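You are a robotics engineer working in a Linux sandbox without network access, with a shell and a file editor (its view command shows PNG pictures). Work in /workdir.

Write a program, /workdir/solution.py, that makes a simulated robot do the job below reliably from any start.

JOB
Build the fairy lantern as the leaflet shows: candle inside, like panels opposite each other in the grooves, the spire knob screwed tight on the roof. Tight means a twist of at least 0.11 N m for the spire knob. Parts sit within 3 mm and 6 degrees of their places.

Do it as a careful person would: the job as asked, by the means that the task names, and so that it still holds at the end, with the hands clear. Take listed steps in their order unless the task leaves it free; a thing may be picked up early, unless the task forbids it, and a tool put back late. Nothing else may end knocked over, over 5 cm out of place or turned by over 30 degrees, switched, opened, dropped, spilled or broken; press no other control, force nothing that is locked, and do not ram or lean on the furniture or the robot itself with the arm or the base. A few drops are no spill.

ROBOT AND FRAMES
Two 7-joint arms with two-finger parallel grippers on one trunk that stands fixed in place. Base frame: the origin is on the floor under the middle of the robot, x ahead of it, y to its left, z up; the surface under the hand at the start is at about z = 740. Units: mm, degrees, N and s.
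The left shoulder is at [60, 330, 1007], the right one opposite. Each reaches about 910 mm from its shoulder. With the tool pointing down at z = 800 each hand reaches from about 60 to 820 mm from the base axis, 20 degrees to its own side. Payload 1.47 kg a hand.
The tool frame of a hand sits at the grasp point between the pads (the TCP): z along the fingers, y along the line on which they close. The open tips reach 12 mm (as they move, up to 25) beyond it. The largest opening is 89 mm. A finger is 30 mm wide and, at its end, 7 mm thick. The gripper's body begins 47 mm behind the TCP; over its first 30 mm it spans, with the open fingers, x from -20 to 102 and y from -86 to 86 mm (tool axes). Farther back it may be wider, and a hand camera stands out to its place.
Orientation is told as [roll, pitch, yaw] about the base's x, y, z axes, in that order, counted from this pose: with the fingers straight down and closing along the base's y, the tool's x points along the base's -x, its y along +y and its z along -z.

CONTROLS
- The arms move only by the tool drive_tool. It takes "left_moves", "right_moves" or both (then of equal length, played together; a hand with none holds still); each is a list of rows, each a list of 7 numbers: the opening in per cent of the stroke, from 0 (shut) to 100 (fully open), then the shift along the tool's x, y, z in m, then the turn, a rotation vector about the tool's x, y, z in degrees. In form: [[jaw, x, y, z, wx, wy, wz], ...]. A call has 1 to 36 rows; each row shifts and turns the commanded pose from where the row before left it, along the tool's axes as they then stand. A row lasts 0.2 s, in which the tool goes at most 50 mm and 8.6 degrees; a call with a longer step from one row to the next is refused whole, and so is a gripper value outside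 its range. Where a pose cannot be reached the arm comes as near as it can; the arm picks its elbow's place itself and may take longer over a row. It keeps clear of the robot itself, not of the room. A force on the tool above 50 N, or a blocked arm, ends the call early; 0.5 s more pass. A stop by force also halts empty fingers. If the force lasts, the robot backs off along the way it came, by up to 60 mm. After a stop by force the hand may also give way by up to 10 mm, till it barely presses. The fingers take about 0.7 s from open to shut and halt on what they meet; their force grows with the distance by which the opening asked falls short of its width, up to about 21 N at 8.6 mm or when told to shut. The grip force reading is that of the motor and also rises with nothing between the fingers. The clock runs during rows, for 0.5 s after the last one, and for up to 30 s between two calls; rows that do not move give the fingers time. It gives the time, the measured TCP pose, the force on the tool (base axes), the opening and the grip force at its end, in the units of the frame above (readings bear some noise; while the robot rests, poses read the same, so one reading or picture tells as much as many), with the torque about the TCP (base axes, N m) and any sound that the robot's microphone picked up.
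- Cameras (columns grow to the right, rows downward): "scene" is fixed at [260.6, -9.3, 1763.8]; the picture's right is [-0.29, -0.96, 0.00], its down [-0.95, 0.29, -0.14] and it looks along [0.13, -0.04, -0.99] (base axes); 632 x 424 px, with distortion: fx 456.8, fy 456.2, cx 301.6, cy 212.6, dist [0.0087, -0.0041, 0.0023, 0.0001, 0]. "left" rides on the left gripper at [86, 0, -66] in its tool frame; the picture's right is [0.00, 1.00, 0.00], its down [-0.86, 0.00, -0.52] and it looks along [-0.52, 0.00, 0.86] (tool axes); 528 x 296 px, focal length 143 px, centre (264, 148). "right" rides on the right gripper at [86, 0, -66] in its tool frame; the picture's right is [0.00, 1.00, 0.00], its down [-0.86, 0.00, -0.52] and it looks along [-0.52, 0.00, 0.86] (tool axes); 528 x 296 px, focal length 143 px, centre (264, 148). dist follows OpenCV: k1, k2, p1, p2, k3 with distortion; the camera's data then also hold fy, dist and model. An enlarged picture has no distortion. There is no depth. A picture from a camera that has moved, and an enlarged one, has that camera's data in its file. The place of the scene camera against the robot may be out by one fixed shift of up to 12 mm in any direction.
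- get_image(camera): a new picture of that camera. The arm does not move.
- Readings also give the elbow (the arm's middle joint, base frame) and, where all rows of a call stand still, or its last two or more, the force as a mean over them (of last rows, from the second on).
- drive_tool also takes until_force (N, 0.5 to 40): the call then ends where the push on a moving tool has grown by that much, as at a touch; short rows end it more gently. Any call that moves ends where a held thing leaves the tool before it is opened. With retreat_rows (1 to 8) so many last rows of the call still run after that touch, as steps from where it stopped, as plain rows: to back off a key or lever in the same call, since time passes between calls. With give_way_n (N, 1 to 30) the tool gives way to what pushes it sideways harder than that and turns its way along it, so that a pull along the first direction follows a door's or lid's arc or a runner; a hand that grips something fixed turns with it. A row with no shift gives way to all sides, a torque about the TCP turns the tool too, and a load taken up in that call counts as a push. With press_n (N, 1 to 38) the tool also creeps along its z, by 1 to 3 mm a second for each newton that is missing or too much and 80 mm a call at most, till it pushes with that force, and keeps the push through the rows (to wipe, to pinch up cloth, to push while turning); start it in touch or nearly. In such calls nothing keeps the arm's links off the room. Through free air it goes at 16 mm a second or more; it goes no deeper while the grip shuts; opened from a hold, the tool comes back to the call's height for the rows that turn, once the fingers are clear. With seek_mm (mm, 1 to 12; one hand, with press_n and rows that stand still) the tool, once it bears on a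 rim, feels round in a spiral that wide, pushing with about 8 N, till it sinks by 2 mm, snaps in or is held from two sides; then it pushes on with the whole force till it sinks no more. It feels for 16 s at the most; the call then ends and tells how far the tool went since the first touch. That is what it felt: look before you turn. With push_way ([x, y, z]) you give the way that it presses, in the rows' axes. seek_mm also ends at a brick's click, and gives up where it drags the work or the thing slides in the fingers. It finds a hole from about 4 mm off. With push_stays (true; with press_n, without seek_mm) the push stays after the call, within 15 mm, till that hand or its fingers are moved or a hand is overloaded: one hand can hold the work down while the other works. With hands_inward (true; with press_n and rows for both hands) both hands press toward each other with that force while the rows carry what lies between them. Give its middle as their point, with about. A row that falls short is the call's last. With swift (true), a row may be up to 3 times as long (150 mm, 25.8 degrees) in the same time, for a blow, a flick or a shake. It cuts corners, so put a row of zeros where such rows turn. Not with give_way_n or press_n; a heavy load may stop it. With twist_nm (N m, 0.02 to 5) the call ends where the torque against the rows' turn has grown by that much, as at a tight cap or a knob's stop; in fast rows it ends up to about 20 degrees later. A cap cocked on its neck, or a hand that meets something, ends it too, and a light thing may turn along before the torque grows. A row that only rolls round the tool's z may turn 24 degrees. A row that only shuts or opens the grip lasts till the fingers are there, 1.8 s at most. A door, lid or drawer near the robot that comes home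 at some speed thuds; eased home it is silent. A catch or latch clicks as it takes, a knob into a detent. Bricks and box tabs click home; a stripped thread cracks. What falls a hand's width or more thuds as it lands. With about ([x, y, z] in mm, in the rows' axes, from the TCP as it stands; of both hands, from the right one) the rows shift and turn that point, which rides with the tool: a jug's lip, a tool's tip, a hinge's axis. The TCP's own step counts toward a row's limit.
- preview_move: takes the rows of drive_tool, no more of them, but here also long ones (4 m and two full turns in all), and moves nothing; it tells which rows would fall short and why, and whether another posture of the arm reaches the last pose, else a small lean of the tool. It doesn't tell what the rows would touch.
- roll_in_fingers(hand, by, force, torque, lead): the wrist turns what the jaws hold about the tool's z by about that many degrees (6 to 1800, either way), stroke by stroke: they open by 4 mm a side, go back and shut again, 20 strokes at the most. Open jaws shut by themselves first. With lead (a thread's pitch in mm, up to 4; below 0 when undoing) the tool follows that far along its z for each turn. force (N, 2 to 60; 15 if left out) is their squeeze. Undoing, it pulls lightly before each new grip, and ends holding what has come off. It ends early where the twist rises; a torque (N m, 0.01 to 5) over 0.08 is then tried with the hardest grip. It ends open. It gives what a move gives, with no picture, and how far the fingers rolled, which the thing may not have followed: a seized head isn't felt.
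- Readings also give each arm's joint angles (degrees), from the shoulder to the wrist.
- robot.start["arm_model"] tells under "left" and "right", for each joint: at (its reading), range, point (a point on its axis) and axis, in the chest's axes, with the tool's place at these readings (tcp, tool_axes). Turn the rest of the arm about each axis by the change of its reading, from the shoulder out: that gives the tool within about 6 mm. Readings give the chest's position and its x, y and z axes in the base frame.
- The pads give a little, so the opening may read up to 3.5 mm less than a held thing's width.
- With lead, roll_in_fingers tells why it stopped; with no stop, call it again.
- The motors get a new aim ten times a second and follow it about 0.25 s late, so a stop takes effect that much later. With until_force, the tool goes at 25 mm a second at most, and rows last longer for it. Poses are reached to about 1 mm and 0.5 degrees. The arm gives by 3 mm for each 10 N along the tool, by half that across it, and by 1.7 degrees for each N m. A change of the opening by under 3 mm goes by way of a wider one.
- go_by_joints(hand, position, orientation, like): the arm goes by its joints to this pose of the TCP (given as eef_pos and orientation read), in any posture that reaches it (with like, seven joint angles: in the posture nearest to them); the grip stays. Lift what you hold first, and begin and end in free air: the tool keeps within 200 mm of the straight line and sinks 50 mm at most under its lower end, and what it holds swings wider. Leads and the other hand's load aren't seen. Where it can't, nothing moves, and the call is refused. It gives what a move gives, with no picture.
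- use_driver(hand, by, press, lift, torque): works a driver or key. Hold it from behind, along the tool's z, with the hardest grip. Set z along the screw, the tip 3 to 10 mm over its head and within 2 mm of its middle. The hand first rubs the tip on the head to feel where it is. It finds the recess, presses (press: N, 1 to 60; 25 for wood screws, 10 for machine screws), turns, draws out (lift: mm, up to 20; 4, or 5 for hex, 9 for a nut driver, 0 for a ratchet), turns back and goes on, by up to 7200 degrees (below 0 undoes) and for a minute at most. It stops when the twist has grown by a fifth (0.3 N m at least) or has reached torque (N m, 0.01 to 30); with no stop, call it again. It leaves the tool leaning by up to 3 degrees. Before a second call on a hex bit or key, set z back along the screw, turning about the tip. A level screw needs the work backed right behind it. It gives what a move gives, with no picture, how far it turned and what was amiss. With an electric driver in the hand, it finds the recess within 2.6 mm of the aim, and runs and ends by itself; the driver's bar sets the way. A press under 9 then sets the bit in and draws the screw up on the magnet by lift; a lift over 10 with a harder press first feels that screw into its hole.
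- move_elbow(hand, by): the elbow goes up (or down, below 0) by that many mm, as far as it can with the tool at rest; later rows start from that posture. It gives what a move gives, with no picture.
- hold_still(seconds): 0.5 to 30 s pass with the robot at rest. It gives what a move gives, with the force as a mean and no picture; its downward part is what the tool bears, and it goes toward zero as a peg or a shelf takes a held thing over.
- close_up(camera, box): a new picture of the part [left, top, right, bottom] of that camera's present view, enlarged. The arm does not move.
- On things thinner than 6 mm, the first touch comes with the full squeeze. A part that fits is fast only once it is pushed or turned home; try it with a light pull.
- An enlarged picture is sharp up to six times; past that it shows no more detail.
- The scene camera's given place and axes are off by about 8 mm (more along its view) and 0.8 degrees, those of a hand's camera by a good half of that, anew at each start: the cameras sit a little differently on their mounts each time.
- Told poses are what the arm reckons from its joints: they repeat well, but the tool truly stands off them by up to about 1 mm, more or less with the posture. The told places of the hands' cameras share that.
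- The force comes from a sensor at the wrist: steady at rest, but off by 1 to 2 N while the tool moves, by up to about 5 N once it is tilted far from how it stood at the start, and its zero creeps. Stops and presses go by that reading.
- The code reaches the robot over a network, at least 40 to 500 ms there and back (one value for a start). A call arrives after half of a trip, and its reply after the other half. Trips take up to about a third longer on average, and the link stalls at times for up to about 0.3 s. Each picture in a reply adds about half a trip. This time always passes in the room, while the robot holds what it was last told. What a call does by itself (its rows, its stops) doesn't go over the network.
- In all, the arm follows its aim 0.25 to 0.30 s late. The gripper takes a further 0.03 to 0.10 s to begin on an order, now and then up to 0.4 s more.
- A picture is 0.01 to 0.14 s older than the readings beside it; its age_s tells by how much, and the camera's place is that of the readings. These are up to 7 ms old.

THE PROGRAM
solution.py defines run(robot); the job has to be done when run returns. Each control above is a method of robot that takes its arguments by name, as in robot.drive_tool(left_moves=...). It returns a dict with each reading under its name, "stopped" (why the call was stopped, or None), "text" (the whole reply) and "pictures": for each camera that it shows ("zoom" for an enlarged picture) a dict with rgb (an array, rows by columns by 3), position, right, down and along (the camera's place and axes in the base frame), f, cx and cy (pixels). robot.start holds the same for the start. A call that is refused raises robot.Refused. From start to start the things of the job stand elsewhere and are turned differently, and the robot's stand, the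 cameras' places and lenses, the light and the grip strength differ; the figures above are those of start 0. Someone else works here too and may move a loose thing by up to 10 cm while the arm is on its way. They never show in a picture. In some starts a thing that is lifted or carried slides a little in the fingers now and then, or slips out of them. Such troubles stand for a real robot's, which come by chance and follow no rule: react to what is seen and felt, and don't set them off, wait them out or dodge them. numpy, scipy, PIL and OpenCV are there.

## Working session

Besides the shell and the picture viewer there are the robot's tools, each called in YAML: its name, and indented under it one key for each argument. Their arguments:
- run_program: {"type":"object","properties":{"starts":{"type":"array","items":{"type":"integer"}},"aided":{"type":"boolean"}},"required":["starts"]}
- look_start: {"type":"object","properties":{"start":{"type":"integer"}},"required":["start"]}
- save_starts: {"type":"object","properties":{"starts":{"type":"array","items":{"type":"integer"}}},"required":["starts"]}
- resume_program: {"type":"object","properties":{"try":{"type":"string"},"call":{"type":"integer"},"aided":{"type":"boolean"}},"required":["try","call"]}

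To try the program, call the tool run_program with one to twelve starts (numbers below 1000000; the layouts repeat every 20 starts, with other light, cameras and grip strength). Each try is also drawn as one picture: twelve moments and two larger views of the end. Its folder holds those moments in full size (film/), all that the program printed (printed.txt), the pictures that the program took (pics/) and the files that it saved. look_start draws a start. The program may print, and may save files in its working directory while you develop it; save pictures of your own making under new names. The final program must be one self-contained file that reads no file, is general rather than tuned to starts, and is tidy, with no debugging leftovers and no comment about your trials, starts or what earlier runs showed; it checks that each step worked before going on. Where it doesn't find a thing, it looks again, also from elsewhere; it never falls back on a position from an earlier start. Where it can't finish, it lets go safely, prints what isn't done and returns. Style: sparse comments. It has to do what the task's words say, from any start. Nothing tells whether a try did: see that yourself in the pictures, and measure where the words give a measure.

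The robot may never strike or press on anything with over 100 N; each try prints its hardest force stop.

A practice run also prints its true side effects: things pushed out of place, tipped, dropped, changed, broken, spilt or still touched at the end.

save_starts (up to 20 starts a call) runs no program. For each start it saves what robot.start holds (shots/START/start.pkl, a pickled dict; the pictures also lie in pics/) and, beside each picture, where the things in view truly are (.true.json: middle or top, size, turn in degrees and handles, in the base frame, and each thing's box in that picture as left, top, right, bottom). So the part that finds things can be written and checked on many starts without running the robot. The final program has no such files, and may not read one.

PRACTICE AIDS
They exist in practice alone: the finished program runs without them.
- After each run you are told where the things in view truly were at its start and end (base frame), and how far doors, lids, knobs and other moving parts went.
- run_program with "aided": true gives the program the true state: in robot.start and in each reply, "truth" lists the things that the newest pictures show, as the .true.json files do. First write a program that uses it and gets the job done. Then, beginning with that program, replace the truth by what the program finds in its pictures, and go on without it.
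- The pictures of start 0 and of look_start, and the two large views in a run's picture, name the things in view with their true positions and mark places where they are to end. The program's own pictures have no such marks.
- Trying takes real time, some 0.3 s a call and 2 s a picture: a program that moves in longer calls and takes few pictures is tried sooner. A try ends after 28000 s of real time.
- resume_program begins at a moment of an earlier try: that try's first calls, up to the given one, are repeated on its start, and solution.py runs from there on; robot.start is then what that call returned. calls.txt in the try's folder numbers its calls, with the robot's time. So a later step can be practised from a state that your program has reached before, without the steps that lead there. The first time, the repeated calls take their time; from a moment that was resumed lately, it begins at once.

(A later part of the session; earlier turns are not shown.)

```bash
cd /workdir; ls; ls dev dev/src; wc -l dev/src/*; cat dev/src/a_head.py dev/src/b_shapes.py
```

```text
dev
dump.py
dump.txt
dump2.py
pics
runs
shots
solution.py
start0
dev:
build.py
cal1.py
cal2.py
lib0.py
mont.py
mounts.py
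off.py
rect.py
src

dev/src:
a_head.py
b_shapes.py
c_vision.py
d_arm.py
e_bench.py
z_data.py
  111 dev/src/a_head.py
  139 dev/src/b_shapes.py
  213 dev/src/c_vision.py
  151 dev/src/d_arm.py
  291 dev/src/e_bench.py
   61 dev/src/z_data.py
  966 total
"""Builds the fairy lantern: candle, posts, moon panels, star panels, roof, spire knob.

Poses are 4x4 matrices in the base frame (mm). A part's own frame has its origin at the
middle of its foot and z up its height.
"""
import functools
import itertools

import cv2
import numpy as np
from scipy.spatial import ConvexHull
from scipy.spatial.transform import Rotation

TABLE_Z = 740.0
X, Y, Z = np.eye(3)
DOWN = np.diag([-1.0, 1.0, -1.0])


class Trouble(Exception):
    """A step cannot go on as planned."""


class Lost(Trouble):
    """A part has to be looked for again."""

    def __init__(self, part, why):
        super().__init__(f"a {part.kind.name} {why}")
        self.part = part


# ---------------------------------------------------------------- geometry

def norm(v):
    return np.linalg.norm(v, axis=-1)


def dot(a, b):
    return np.sum(a * b, axis=-1)


def unit(v):
    v = np.asarray(v, float)
    return v / np.maximum(norm(v), 1e-9)[..., None]


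def wrap(angle, period=360.0):
    return (angle + period / 2) % period - period / 2


def rot(degrees):
    return cv2.Rodrigues(np.radians(np.asarray(degrees, float)))[0]


def rotvec(R):
    return Rotation.from_matrix(R[:3, :3]).as_rotvec(degrees=True)


def rot_between(a, b):
    return rot(unit(np.cross(a, b)) * angle_between(a, b))


def angle_between(a, b):
    return np.degrees(np.arctan2(norm(np.cross(a, b)), np.dot(a, b)))


def heading(v):
    return np.degrees(np.arctan2(v[1], v[0]))


def pose(p=(0, 0, 0), R=np.eye(3)):
    T = np.eye(4)
    T[:3, :3], T[:3, 3] = R, p
    return T


def inv(T):
    return pose(-T[:3, :3].T @ T[:3, 3], T[:3, :3].T)


def carry(T, points):
    return np.asarray(points, float) @ T[:3, :3].T + T[:3, 3]


def shifted(T, by):
    return pose(T[:3, 3] + by, T[:3, :3])


def at_height(T, z):
    return shifted(T, Z * (z - T[2, 3]))


def twisted(T, twist, about):
    """T shifted by twist[:3] and turned by twist[3:] (degrees) about a point."""
    R = rot(twist[3:])
    return pose(about + twist[:3] - R @ about, R) @ T


def lean(T):
    return angle_between(T[:3, 2], Z)


def tool_axes(yaw, pitch=0.0):
    """Fingers down; a positive pitch tips the hand so that its camera rises."""
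    return rot(Z * yaw) @ rot(Y * pitch) @ DOWN


def yaw_and_tip(R):
    tip = rot_between(-Z, R[:3, 2])
    return heading(-tip.T @ R[:3, 0]), rotvec(tip)


# ---------------------------------------------------------------- shapes

def prism(profile, middle=(0, 0)):
    """Corners of a convex solid with rectangular sections (half x, half y, z)."""
    return np.array([(middle[0] + i * a, middle[1] + j * b, z)
                     for a, b, z in profile for i in (-1, 1) for j in (-1, 1)], float)


def square(profile, middle=(0, 0)):
    return prism([(a, a, z) for a, z in profile], middle)


def lathe(profile, sides=32):
    turn = np.arange(sides) * 2 * np.pi / sides
    return np.array([(r * np.cos(t), r * np.sin(t), z) for r, z in profile for t in turn])


class Shape:
    """A union of convex solids, with sample points along its edges.

    Marks are the corners of dark holes in upward faces, given anticlockwise.
    """

    def __init__(self, solids, spacing=2.5, marks=()):
        self.corners = np.vstack(solids)
        self.middle = (self.corners.min(0) + self.corners.max(0)) / 2
        self.radius = norm(self.corners - self.middle).max()
        planes, edges = [], []
        for corners in solids:
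            hull = ConvexHull(corners)
            planes.append(np.unique(hull.equations.round(5) + 0.0, axis=0))
            normals = hull.equations[:, :3]
            for i, others in enumerate(hull.neighbors):
                for k, j in enumerate(others):
                    if i < j and normals[i] @ normals[j] < 0.9995:
                        a, b = corners[np.delete(hull.simplices[i], k)]
                        edges.append((a, b, normals[i], normals[j], np.zeros(3)))
        for ring in marks:
            for a, b in zip(ring, np.roll(ring, -1, 0)):
                edges.append((a, b, Z, Z, unit(np.cross(Z, b - a))))
        self.planes = np.vstack(planes)
        self.first_plane = np.cumsum([0] + [len(p) for p in planes[:-1]])
        rows = []
        for a, b, n1, n2, hole in edges:
            count = max(1, round(norm(b - a) / spacing))
            along = (np.arange(count)[:, None] + 0.5) / count
            shared = np.r_[unit(b - a), n1, n2, hole, norm(b - a) / count]
            rows.append(np.c_[a + (b - a) * along, np.tile(shared, (count, 1))])
        rows = np.vstack(rows)
        self.point, self.tangent, self.face1, self.face2, self.hole = np.split(rows[:, :15], 5, 1)
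        self.length = rows[:, 15]
        self.is_mark = self.hole.any(1)
        self.is_crease = self.is_mark | (dot(self.face1, self.face2) < 0.85)
        self.outward = np.where(self.is_mark[:, None], self.hole, self.face1 + self.face2)

    def edges_from(self, eye):
        """For each sample: the sight line, the way across the edge, and how many of its faces show."""
        sight = unit(self.point - eye)
        across = unit(np.cross(self.tangent, sight))
        across *= np.sign(dot(across, self.outward))[..., None]
        return sight, across, (dot(sight, self.face1) < 0) * 1 + (dot(sight, self.face2) < 0)

    def blocks(self, eye, points):
        """Whether the shape lies on the lines from the eye to the points (own frame)."""
        blocked = norm(np.cross(unit(points - eye), self.middle - eye)) < self.radius
        if blocked.any():
            start = self.planes[:, :3] @ eye + self.planes[:, 3]
            slope = (points[blocked] - eye) @ self.planes[:, :3].T + 1e-12
            t = -start / slope
            enter = np.maximum.reduceat(np.where(slope < 0, t, 0.0), self.first_plane, 1)
            leave = np.minimum.reduceat(np.where(slope > 0, t, 1.0), self.first_plane, 1)
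            blocked[blocked] = (np.maximum(enter, 0) < np.minimum(leave, 1)).any(1)
        return blocked

    def distance(self, points):
        """A lower bound of the points' distance from the shape, below 0 inside."""
        side = points @ self.planes[:, :3].T + self.planes[:, 3]
        return np.maximum.reduceat(side, self.first_plane, 1).min(1)


class Kind(Shape):
    """A kind of part.

    Symmetry is the turn about z that leaves it the same, 0 if it is round. The rough solid and the
    main colours are what a search looks for.
    """

    def __init__(self, name, symmetry, solids, rough, main_colours, other_colours=(), **options):
        super().__init__(solids, **options)
        self.name, self.symmetry, self.height = name, symmetry, self.corners[:, 2].max()
        self.main_colours, self.colours = main_colours, main_colours + other_colours
        self.rough = Shape([rough], spacing=self.radius / 3)


QUADRANTS = np.array([(1, 1), (-1, 1), (-1, -1), (1, -1)])
POST_PITCH, TENON, RECESS_DEPTH, ROOF_TOP = 85.0, 10.0, 6.0, 60.0

BASE = Kind("base", 90, [square([(65, 0), (65, 2), (63, 6)]), square([(59, 6), (59, 20)])],
            square([(59, 6), (59, 20)]), ("green",), ("tile",),
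            marks=[np.c_[q * POST_PITCH / 2 + QUADRANTS * 5.45, [20] * 4] for q in QUADRANTS])
POST = Kind("post", 90,
            [square([(3.4, 0), (5, 1.6), (5, 118.4), (3.4, 120)])]
            + [square([(2.4, 10), (3.4, 11), (3.4, 109), (2.4, 110)], q * 5.65) for q in QUADRANTS],
            square([(9, 10), (9, 115)]), ("green",), spacing=2.0)
MOON, STAR = (Kind(name, 180, [prism([(1.6, 34.3, 0), (1.6, 37.3, 3), (1.6, 37.3, 99)])],
                   prism([(1.5, 37, 12), (1.5, 37, 99)]), (colour,), spacing=1.5)
              for name, colour in (("moon panel", "purple"), ("star panel", "amber")))
CANDLE = Kind("candle", 0,
              [lathe([(16.7, 0), (18.5, 1.8), (18.5, 35), (16.7, 37)]),
               lathe([(2.2, 37), (4, 41.7), (2.8, 47.8), (0.5, 53)], 16)],
              lathe([(18.5, 0), (18.5, 37)], 8), ("cream", "glare"), ("amber",), spacing=1.5)
KNOB = Kind("spire knob", 0,
            [lathe([(11.9, 0), (13.6, 1.7), (13.6, 13.6), (4.4, 18.4)]),
             lathe([(3.1, 18.4), (6.4, 24.6), (0.7, 38)], 16)],
            lathe([(13.5, 0), (13.5, 14), (3, 30)], 8), ("amber",), ("glare",), spacing=1.2)
ROOF = Kind("roof", 90,
            [square([(61, 0), (61, 14)]), square([(58, 14), (15, 40)]), square([(15, 40), (15, 59.4), (14.4, 60)]),
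             lathe([(3, 60), (3, 67), (2.2, 68)], 12)],
            square([(58, 14), (15, 40)]), ("tile",), ("green", "amber"))


def tip_reach(opening):
    """How far the finger tips stand beyond the TCP; they swing on 55 mm links."""
    return np.sqrt(55.0 ** 2 - (opening / 2 - 8.9) ** 2) - 30.0


@functools.lru_cache(None)
def fingers(opening):
    """Both fingers in the tool frame, for a whole number of mm."""
    tip, half = tip_reach(opening), opening / 2
    sections = ((15, 8, tip, 8, tip - 46), (10, 15, tip - 10, 15, tip - 46), (16, 22, tip - 36, 45, -75))
    return Shape([np.array([(i * a, side * (half + j * thick), z) for thick, z in ((t0, z0), (t1, z1))
                            for i in (-1, 1) for j in (0, 1)])
                  for a, t0, z0, t1, z1 in sections for side in (-1, 1)], spacing=8)


HAND = Shape([prism([(22, 50, -47), (40, 55, -90), (50, 55, -150), (50, 55, -260)]),
              prism([(25, 24, -47), (25, 24, -110)], (85, 0))], spacing=15)
COLUMN = Shape([lathe([(70, 0), (70, 340)], 12)], spacing=30)
```

```bash
cd /workdir; cat dev/src/c_vision.py
```

```text
# ---------------------------------------------------------------- vision

# Middle and spread of log(red / green) and log(blue / green), with the board as neutral.
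COLOURS = {
    "green": (-0.02, -0.48, 0.045, 0.12),
    "purple": (0.39, 0.45, 0.10, 0.18),
    "amber": (0.32, -0.82, 0.06, 0.16),
    "tile": (0.35, -0.24, 0.04, 0.06),
    "cream": (0.10, -0.18, 0.025, 0.045),
    "wood": (0.21, -0.31, 0.03, 0.055),
    "grey": (0.01, -0.01, 0.03, 0.05),
}


def sample(image, pixels):
    flat = pixels.reshape(-1, 2).astype(np.float32)
    grid = np.resize(flat, (len(flat) // 1024 + 1, 1024, 2))
    values = cv2.remap(image, grid, None, cv2.INTER_LINEAR, borderMode=cv2.BORDER_REPLICATE)
    return values.reshape(-1, *image.shape[2:])[:len(flat)].reshape(*pixels.shape[:-1], *image.shape[2:])


class View:
    """A hand camera's picture, placed by the tool's pose and the arm's present calibration."""

    def __init__(self, arm, picture):
        self.arm, self.tool, self.fingers = arm, arm.tool, fingers(round(arm.opening))
        self.f, self.centre = picture["f"], np.array([picture["cx"], picture["cy"]]) - 0.5
        self.rgb = cv2.GaussianBlur(picture["rgb"].astype(np.float32), (0, 0), 0.7)
        self.size = np.array(self.rgb.shape[1::-1])
        self.maps = {}

    @property
    def pose(self):
        return self.tool @ self.arm.mount

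    def project(self, points):
        seen = carry(inv(self.pose), points)
        return seen[..., :2] / np.maximum(seen[..., 2:], 1) * self.f + self.centre

    def shows(self, points, others=()):
        """Whether the points are in the picture and hidden neither by the fingers nor by the others."""
        pixels = self.project(points)
        clear = ((pixels > 3) & (pixels < self.size - 4)).all(-1)
        for shape, T in [(self.fingers, self.tool), *others]:
            clear[clear] = ~shape.blocks(carry(inv(T), self.pose[:3, 3]), carry(inv(T), points[clear]))
        return clear

    def chroma(self):
        logs = np.log(self.rgb * self.arm.balance.astype(np.float32) + 5)
        return logs[..., 0] - logs[..., 1], logs[..., 2] - logs[..., 1]

    def map(self, colours):
        """For each pixel, how likely it has one of the colours."""
        key = colours, tuple(self.arm.balance)
        if key not in self.maps:
            u, v = self.chroma()
            likes = {name: (1 + (((u - a) / da) ** 2 + ((v - b) / db) ** 2) / 6) ** -4
                     for name, (a, b, da, db) in COLOURS.items()}
            likes["cream"] *= np.clip((self.rgb[..., 0] - 45) / 40, 0, 1) ** 2
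            likes["glare"] = 5 * np.clip((self.rgb[..., 0] - 238) / 12, 0, 1) * np.clip((u - v - 0.03) / 0.04, 0, 1)
            self.maps[key] = sum(likes[name] for name in colours) / (sum(likes.values()) + 0.003)
        return self.maps[key]


class Edges:
    """A part's expected edges in a view, with the picture's edges found across each of them."""

    def __init__(self, kind, T, view, spread, others, sunk):
        eye = carry(inv(T), view.pose[:3, 3])
        sight, across, faces = kind.edges_from(eye)
        keep = (faces == 1) | ((faces == 2) & kind.is_crease & (kind.is_mark | (spread < 1.5)))
        keep &= kind.point[:, 2] >= sunk
        near = kind.point + 0.1 * across - 0.6 * sight
        keep[keep] = ~kind.blocks(eye, near[keep])
        keep[keep] = view.shows(carry(T, near[keep]), others)
        point, across, sight = kind.point[keep], across[keep], sight[keep]
        self.view, self.point, self.across = view, carry(T, point), across @ T[:3, :3].T
        self.outer = ~kind.blocks(eye, point + across + 300 * sight) | kind.is_mark[keep]
        pixel = view.project(self.point)
        way = view.project(self.point + 0.1 * self.across) * 10 - pixel * 10
        scale = norm(way)[:, None]
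        self.length = kind.length[keep] * norm(np.cross(kind.tangent[keep], sight))
        self.weight = self.length * np.where(self.outer, 1, 0.3) / (8 + 20 / scale[:, 0] ** 2)
        self.spread = np.maximum(spread, 0.7 / scale)
        step = np.maximum(self.spread / 3.5, 0.6 / scale)
        offsets = np.arange(-12, 13) * step

        def along(image, at):
            return sample(image, pixel[:, None] + at[..., None] * way[:, None])

        profile = along(view.rgb, offsets)
        slope = norm(profile[:, 2:] - profile[:, :-2])
        before, here, after = slope[:, :-2], slope[:, 1:-1], slope[:, 2:]
        peak = (here > before) & (here >= after)
        self.offset = offsets[:, 2:-2] + step * peak * (after - before) / np.maximum(
            2 * (2 * here - before - after), 1e-6)
        contrast = here / (norm(profile[:, 2:-2]) + 40) * np.maximum(1, 1 / (step * scale))
        gap = np.maximum(1.2 * step, 2 / scale)
        inside = along(view.map(kind.colours), self.offset - gap)
        outside = along(view.map(kind.colours), self.offset + gap) * ~kind.is_mark[keep, None]
        self.merit = (peak * contrast ** 2 / (contrast ** 2 + 0.08 ** 2) * (0.03 + inside)
                      * (1 - 0.8 * outside * self.outer[:, None]))

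    def match(self, moved):
        """How sure each sample is of an edge, and that edge's offset, once the samples have moved so far."""
        share = self.merit * np.exp(-0.5 * ((self.offset - moved[:, None]) / self.spread) ** 2)
        total = share.sum(1)
        return total / (total + 0.1), (share * self.offset).sum(1) / (total + 1e-9)

    def slopes(self, frame):
        """How the samples move across their edges with a shift and a turn along the frame's axes."""
        arm, across = carry(inv(frame), self.point), self.across @ frame[:3, :3]
        return np.c_[across, np.radians(np.cross(arm, across))]


class Fit:
    """Fits a part's pose to the edges in some views.

    The pose may leave the guess by about `freedom` (mm and degrees, along the frame's axes); the search
    begins `begin` away from it. The lowest `sunk` mm of the part are taken as hidden. With `calibrate`, the
    camera's mount is fitted too. `score` is the share of the outline that was found, `seen` its length.
    """

    def __init__(self, kind, guess, views, freedom, frame=None, others=(), sunk=0.0,
                 begin=np.zeros(6), spread=5.0, calibrate=False):
        frame = guess @ pose(kind.middle) if frame is None else frame
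        stiffness = np.r_[freedom, [5, 5, 5, 0.6, 0.6, 0.6] if calibrate else [1e-4] * 6] ** -2.0
        state, mount = np.r_[begin, np.zeros(6)], views[0].arm.mount

        def placed():
            return frame @ pose(state[:3], rot(state[3:6])) @ inv(frame) @ guess

        for spread in np.geomspace(spread, 0.35, 2 + round(2 * np.log(spread / 0.35))):
            found = [Edges(kind, placed(), view, spread, others, sunk) for view in views]
            slopes = [np.c_[e.slopes(frame @ pose(state[:3])), -e.slopes(e.view.pose)] for e in found]
            change = np.zeros(12)
            for _ in range(5):
                matrix, vector = np.diag(stiffness), -stiffness * state
                for edges, J in zip(found, slopes):
                    sure, offset = edges.match(J @ change)
                    weighted = J.T * (sure * edges.weight / max(1, spread) ** 2)
                    matrix, vector = matrix + weighted @ J, vector + weighted @ offset
                change = np.linalg.solve(matrix, vector)
            turn = rotvec(rot(change[3:6]) @ rot(state[3:6]))
            state += change
            state[3:6] = turn
            if calibrate:
                views[0].arm.mount = mount @ pose(state[6:9], rot(state[9:]))
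        self.guess, self.pose, self.moved = guess, placed(), state[:6]
        matched, outline = [], []
        for edges, J in zip(found, slopes):
            edges.spread = np.maximum(edges.spread, 0.6)
            matched.append(edges.match(J @ change)[0] @ (edges.length * edges.outer))
            outline.append(edges.length @ edges.outer)
        self.scores, self.seen = np.divide(matched, np.add(outline, 3)), sum(outline)
        self.score = sum(matched) / (self.seen + 15)


KICKS = np.array([(1, 0, 0, 0, 1, 1), (0, 1, 0, -1, 0, -1), (0, 0, 1, 1, -1, 0)])


def best_fit(kind, guesses, views, freedom, **options):
    """The best fit from several guesses, shaken to get off edges that only look right."""
    best = max((Fit(kind, guess, views, freedom, **options) for guess in guesses), key=lambda fit: fit.score)
    options["spread"] = 1.4
    for kick in np.r_[KICKS, -KICKS] * np.minimum(freedom, 2.0):
        trial = Fit(kind, best.guess, views, freedom, begin=best.moved + kick, **options)
        if trial.score > best.score + 0.01:
            best = trial
    return best


def search(kind, views, rests, region):
    """Likely poses of a part, best first, by the contrast of its colours across its rough outline.

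    Each rest is a pose that the part may have, wherever it is in the region (x0, x1, y0, y1).
    """
    step = np.clip(kind.rough.radius / 8, 3.5, 8)
    grid = np.mgrid[region[0]:region[1]:step, region[2]:region[3]:step].reshape(2, -1).T
    maps = [view.map(kind.main_colours) for view in views]
    nearby = [cv2.dilate(cv2.blur(m, (3, 3)), np.ones((int(2 * step),) * 2)) for m in maps]
    ranked = []
    for rest in rests:
        middles = np.c_[grid, np.full(len(grid), carry(rest, kind.rough.middle)[2])]
        shown = np.array([view.shows(middles) for view in views])
        hits = np.array([sample(m, view.project(middles)) for m, view in zip(nearby, views)])
        likely = (hits * shown).sum(0) > 0.45 * shown.sum(0)
        origins, shown = middles[likely] - rest[:3, :3] @ kind.rough.middle, shown[:, likely]
        total = np.zeros(len(origins))
        for view, colour, here in zip(views, maps, shown):
            if here.any():
                eyes = (view.pose[:3, 3] - origins[here]) @ rest[:3, :3]
                sight, across, faces = kind.rough.edges_from(eyes[:, None])
                length = (faces == 1) * kind.rough.length * np.sqrt(1.001 - dot(sight, kind.rough.tangent) ** 2)
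                which, edge = np.nonzero(length)
                point = origins[here][which] + kind.rough.point[edge] @ rest[:3, :3].T
                gap = 0.8 * step * across[which, edge] @ rest[:3, :3].T
                contrast = sample(colour, view.project(point - gap)) - sample(colour, view.project(point + gap))
                total[here] += np.bincount(which, contrast * length[which, edge]) / length.sum(1)
        total /= shown.sum(0) + 0.5
        ranked += [(total[i], pose(origins[i], rest[:3, :3])) for i in np.argsort(-total)[:150] if total[i] > 0.08]
    return apart(sorted(ranked, key=lambda entry: -entry[0]), kind, 22)


def apart(ranked, kind, distance):
    """The (score, pose) pairs that are not within that distance of an earlier one."""
    kept = []
    for score, T in ranked:
        if all(norm(carry(T, kind.middle) - carry(other, kind.middle)) > distance for _, other in kept):
            kept.append((score, T))
    return kept
```

```bash
cd /workdir; cat dev/src/d_arm.py
```

```text
# ---------------------------------------------------------------- arms

STROKE, STRAIGHT_ELBOW = 88.8, 23.0
MOUNT = pose((86, 0, -66), rot(-Y * 31.13) @ rot(Z * 90))


class Linkage:
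    """One arm's kinematics, for choosing postures."""

    def __init__(self, model, chest):
        self.at = np.array(model["at"], float)
        self.points = np.array(model["point"], float) + chest
        self.axes = unit(model["axis"])
        self.limits = np.array(model["range"], float)
        self.limits[3, 0] = STRAIGHT_ELBOW
        self.tool = pose(np.array(model["tcp"]) + chest, np.array(model["tool_axes"]).T)
        self.sense = np.sign(self.axes[0, 2])

    def bearing(self, T):
        return heading(T[:3, 3] - self.points[0])

    def forward(self, joints):
        T, points, axes = np.eye(4), [], []
        for point, axis, angle in zip(self.points, self.axes, joints - self.at):
            points.append(carry(T, point))
            axes.append(T[:3, :3] @ axis)
            R = rot(axis * angle)
            T = T @ pose(point - R @ point, R)
        return T @ self.tool, np.array(points), np.array(axes)

    def posture(self, T):
        """Elbow-up joint angles for a tool pose, and their least margin to the limits."""
        bearing, yaw = self.bearing(T), yaw_and_tip(T)[0]
        joints = np.array([self.sense * bearing, 5, 0, 120, 0, 55, wrap(self.sense * (bearing - yaw) + 180)])
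        ease = np.array([1, 1, 0.3, 1, 0.7, 1, 1])
        for _ in range(60):
            now, points, axes = self.forward(joints)
            error = np.r_[T[:3, 3] - now[:3, 3], 300 * np.radians(rotvec(T[:3, :3] @ now[:3, :3].T))]
            if norm(error) < 0.5:
                joints[6] = wrap(joints[6])
                return joints, min((joints - self.limits[:, 0]).min(), (self.limits[:, 1] - joints).min())
            J = np.r_[np.cross(axes, now[:3, 3] - points).T, 300 * axes.T] * ease
            step = np.degrees(ease * (J.T @ np.linalg.solve(J @ J.T + 400 * np.eye(6), error)))
            joints = joints + step * min(1, 20 / np.abs(step).max())
        return joints, -180.0


class Arm:
    def __init__(self, robot, side):
        self.robot, self.side = robot, side
        self.linkage = Linkage(robot.start["arm_model"][side], np.array(robot.start["chest position"]))
        self.mount = MOUNT.copy()
        self.balance = np.ones(3)
        self.read(robot.start)
        self.aim, self.jaw = self.tool, STROKE
        self.load, self.hold, self.parked = None, None, False
        self.outward = np.sign(self.linkage.points[0, 1])

    def read(self, reply):
        if self.side + "_eef_pos" in reply:
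            def get(name):
                return np.array(reply[f"{self.side}_{name}"], float)
            turn = Rotation.from_euler("xyz", get("orientation"), degrees=True).as_matrix()
            self.tool = pose(get("eef_pos"), turn @ DOWN)
            self.force, self.moment = get("wrist_force"), get("moment")
            self.opening, self.joints, self.elbow = float(get("opening")), get("joint angles"), get("elbow")
        return reply

    def row(self, step=np.eye(4)):
        return [float(v) for v in (min(100, 100 * self.jaw / STROKE), *step[:3, 3] / 1000, *rotvec(step))]

    def drive(self, rows, **options):
        """Plays the rows; returns why they were stopped, or None."""
        for first in range(0, len(rows), 36):
            moves = {self.side + "_moves": rows[first:first + 36]}
            stopped = self.read(self.robot.drive_tool(**moves, **options))["stopped"]
            if stopped:
                self.aim = self.tool
                return stopped
        return None

    def line(self, start, goal, joints, step):
        """Poses along a straight line, turning the way round that the last joint allows."""
        (yaw0, tip0), (yaw1, tip1) = yaw_and_tip(start), yaw_and_tip(goal)
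        shift, turn = goal[:3, 3] - start[:3, 3], wrap(yaw1 - yaw0)
        if abs(turn) > 15 or norm(shift[:2]) > 40:
            end = self.linkage.posture(goal)[0]
            swing = wrap(self.linkage.bearing(goal) - self.linkage.bearing(start))
            allowed = swing - self.linkage.sense * (end[6] - joints[6])
            turn, joints = allowed + wrap(turn - allowed), end
        count = int(np.ceil(max(norm(shift) / step, (abs(turn) + norm(tip1 - tip0)) / 8, 1e-3)))
        return [pose(start[:3, 3] + s * shift, rot(tip0 + s * (tip1 - tip0)) @ tool_axes(yaw0 + s * turn))
                for s in np.arange(1, count + 1) / count], joints

    def move(self, *goals, step=40.0, rest=0, **options):
        path, joints = [self.aim], self.joints
        for goal in goals:
            more, joints = self.line(path[-1], goal, joints, step)
            path += more
        self.aim = path[-1]
        rows = [self.row(inv(a) @ b) for a, b in zip(path, path[1:])]
        return self.drive(rows + [self.row()] * rest, **options)

    def off(self, goal):
        """How far the tool is from a pose, a degree counting as 1.5 mm."""
        return max(norm(self.tool[:3, 3] - goal[:3, 3]), 1.5 * norm(rotvec(inv(goal) @ self.tool)))

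    def settle(self, goal, step=15.0):
        """A short free move, repeated against what the joints' friction leaves over."""
        stopped = self.move(goal, step=step, rest=3)
        for _ in range(2):
            if not stopped and self.off(goal) > 0.4:
                self.aim = self.tool
                stopped = self.move(goal, rest=2)
        return stopped

    def tuck_elbow(self):
        if (self.elbow[1] - self.linkage.points[0, 1]) * self.outward > 110:
            self.read(self.robot.move_elbow(hand=self.side, by=80))

    def swing(self, goal):
        """Goes by joints into the elbow-up posture."""
        angles = Rotation.from_matrix(goal[:3, :3] @ DOWN).as_euler("xyz", degrees=True)
        self.read(self.robot.go_by_joints(hand=self.side, position=goal[:3, 3].tolist(), orientation=angles.tolist(),
                                          like=self.linkage.posture(goal)[0].tolist()))
        self.aim = self.tool

    def grip(self, opening):
        self.jaw = opening
        self.drive([self.row()] * 2)

    def aiming_at(self, point, distance, yaw, pitch=0.0):
        """The tool pose that puts the point in the middle of the picture."""
        R = tool_axes(yaw, pitch)
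        return pose(point - R @ carry(self.mount, Z * distance), R)

    def look(self, points, margin=12.0):
        """A picture, enlarged to hold the points with that margin (mm) round them."""
        whole = self.robot.start["pictures"][self.side]
        size = np.array(whole["rgb"].shape[1::-1], float)
        seen = carry(inv(self.tool @ self.mount), points)
        depth = np.maximum(seen[:, 2:], 20)
        pixels = seen[:, :2] / depth * whole["f"] + (whole["cx"], whole["cy"])
        low = np.clip(pixels - margin * whole["f"] / depth, 0, size).min(0)
        high = np.clip(pixels + margin * whole["f"] / depth, 0, size).max(0)
        half = size / 2 * np.clip(((high - low) / size).max(), 1 / 6, 0.98)
        middle = np.clip((low + high) / 2, half, size - half)
        box = np.r_[middle - half, middle + half].round().astype(int).tolist()
        return View(self, self.read(self.robot.close_up(camera=self.side, box=box))["pictures"]["zoom"])
```

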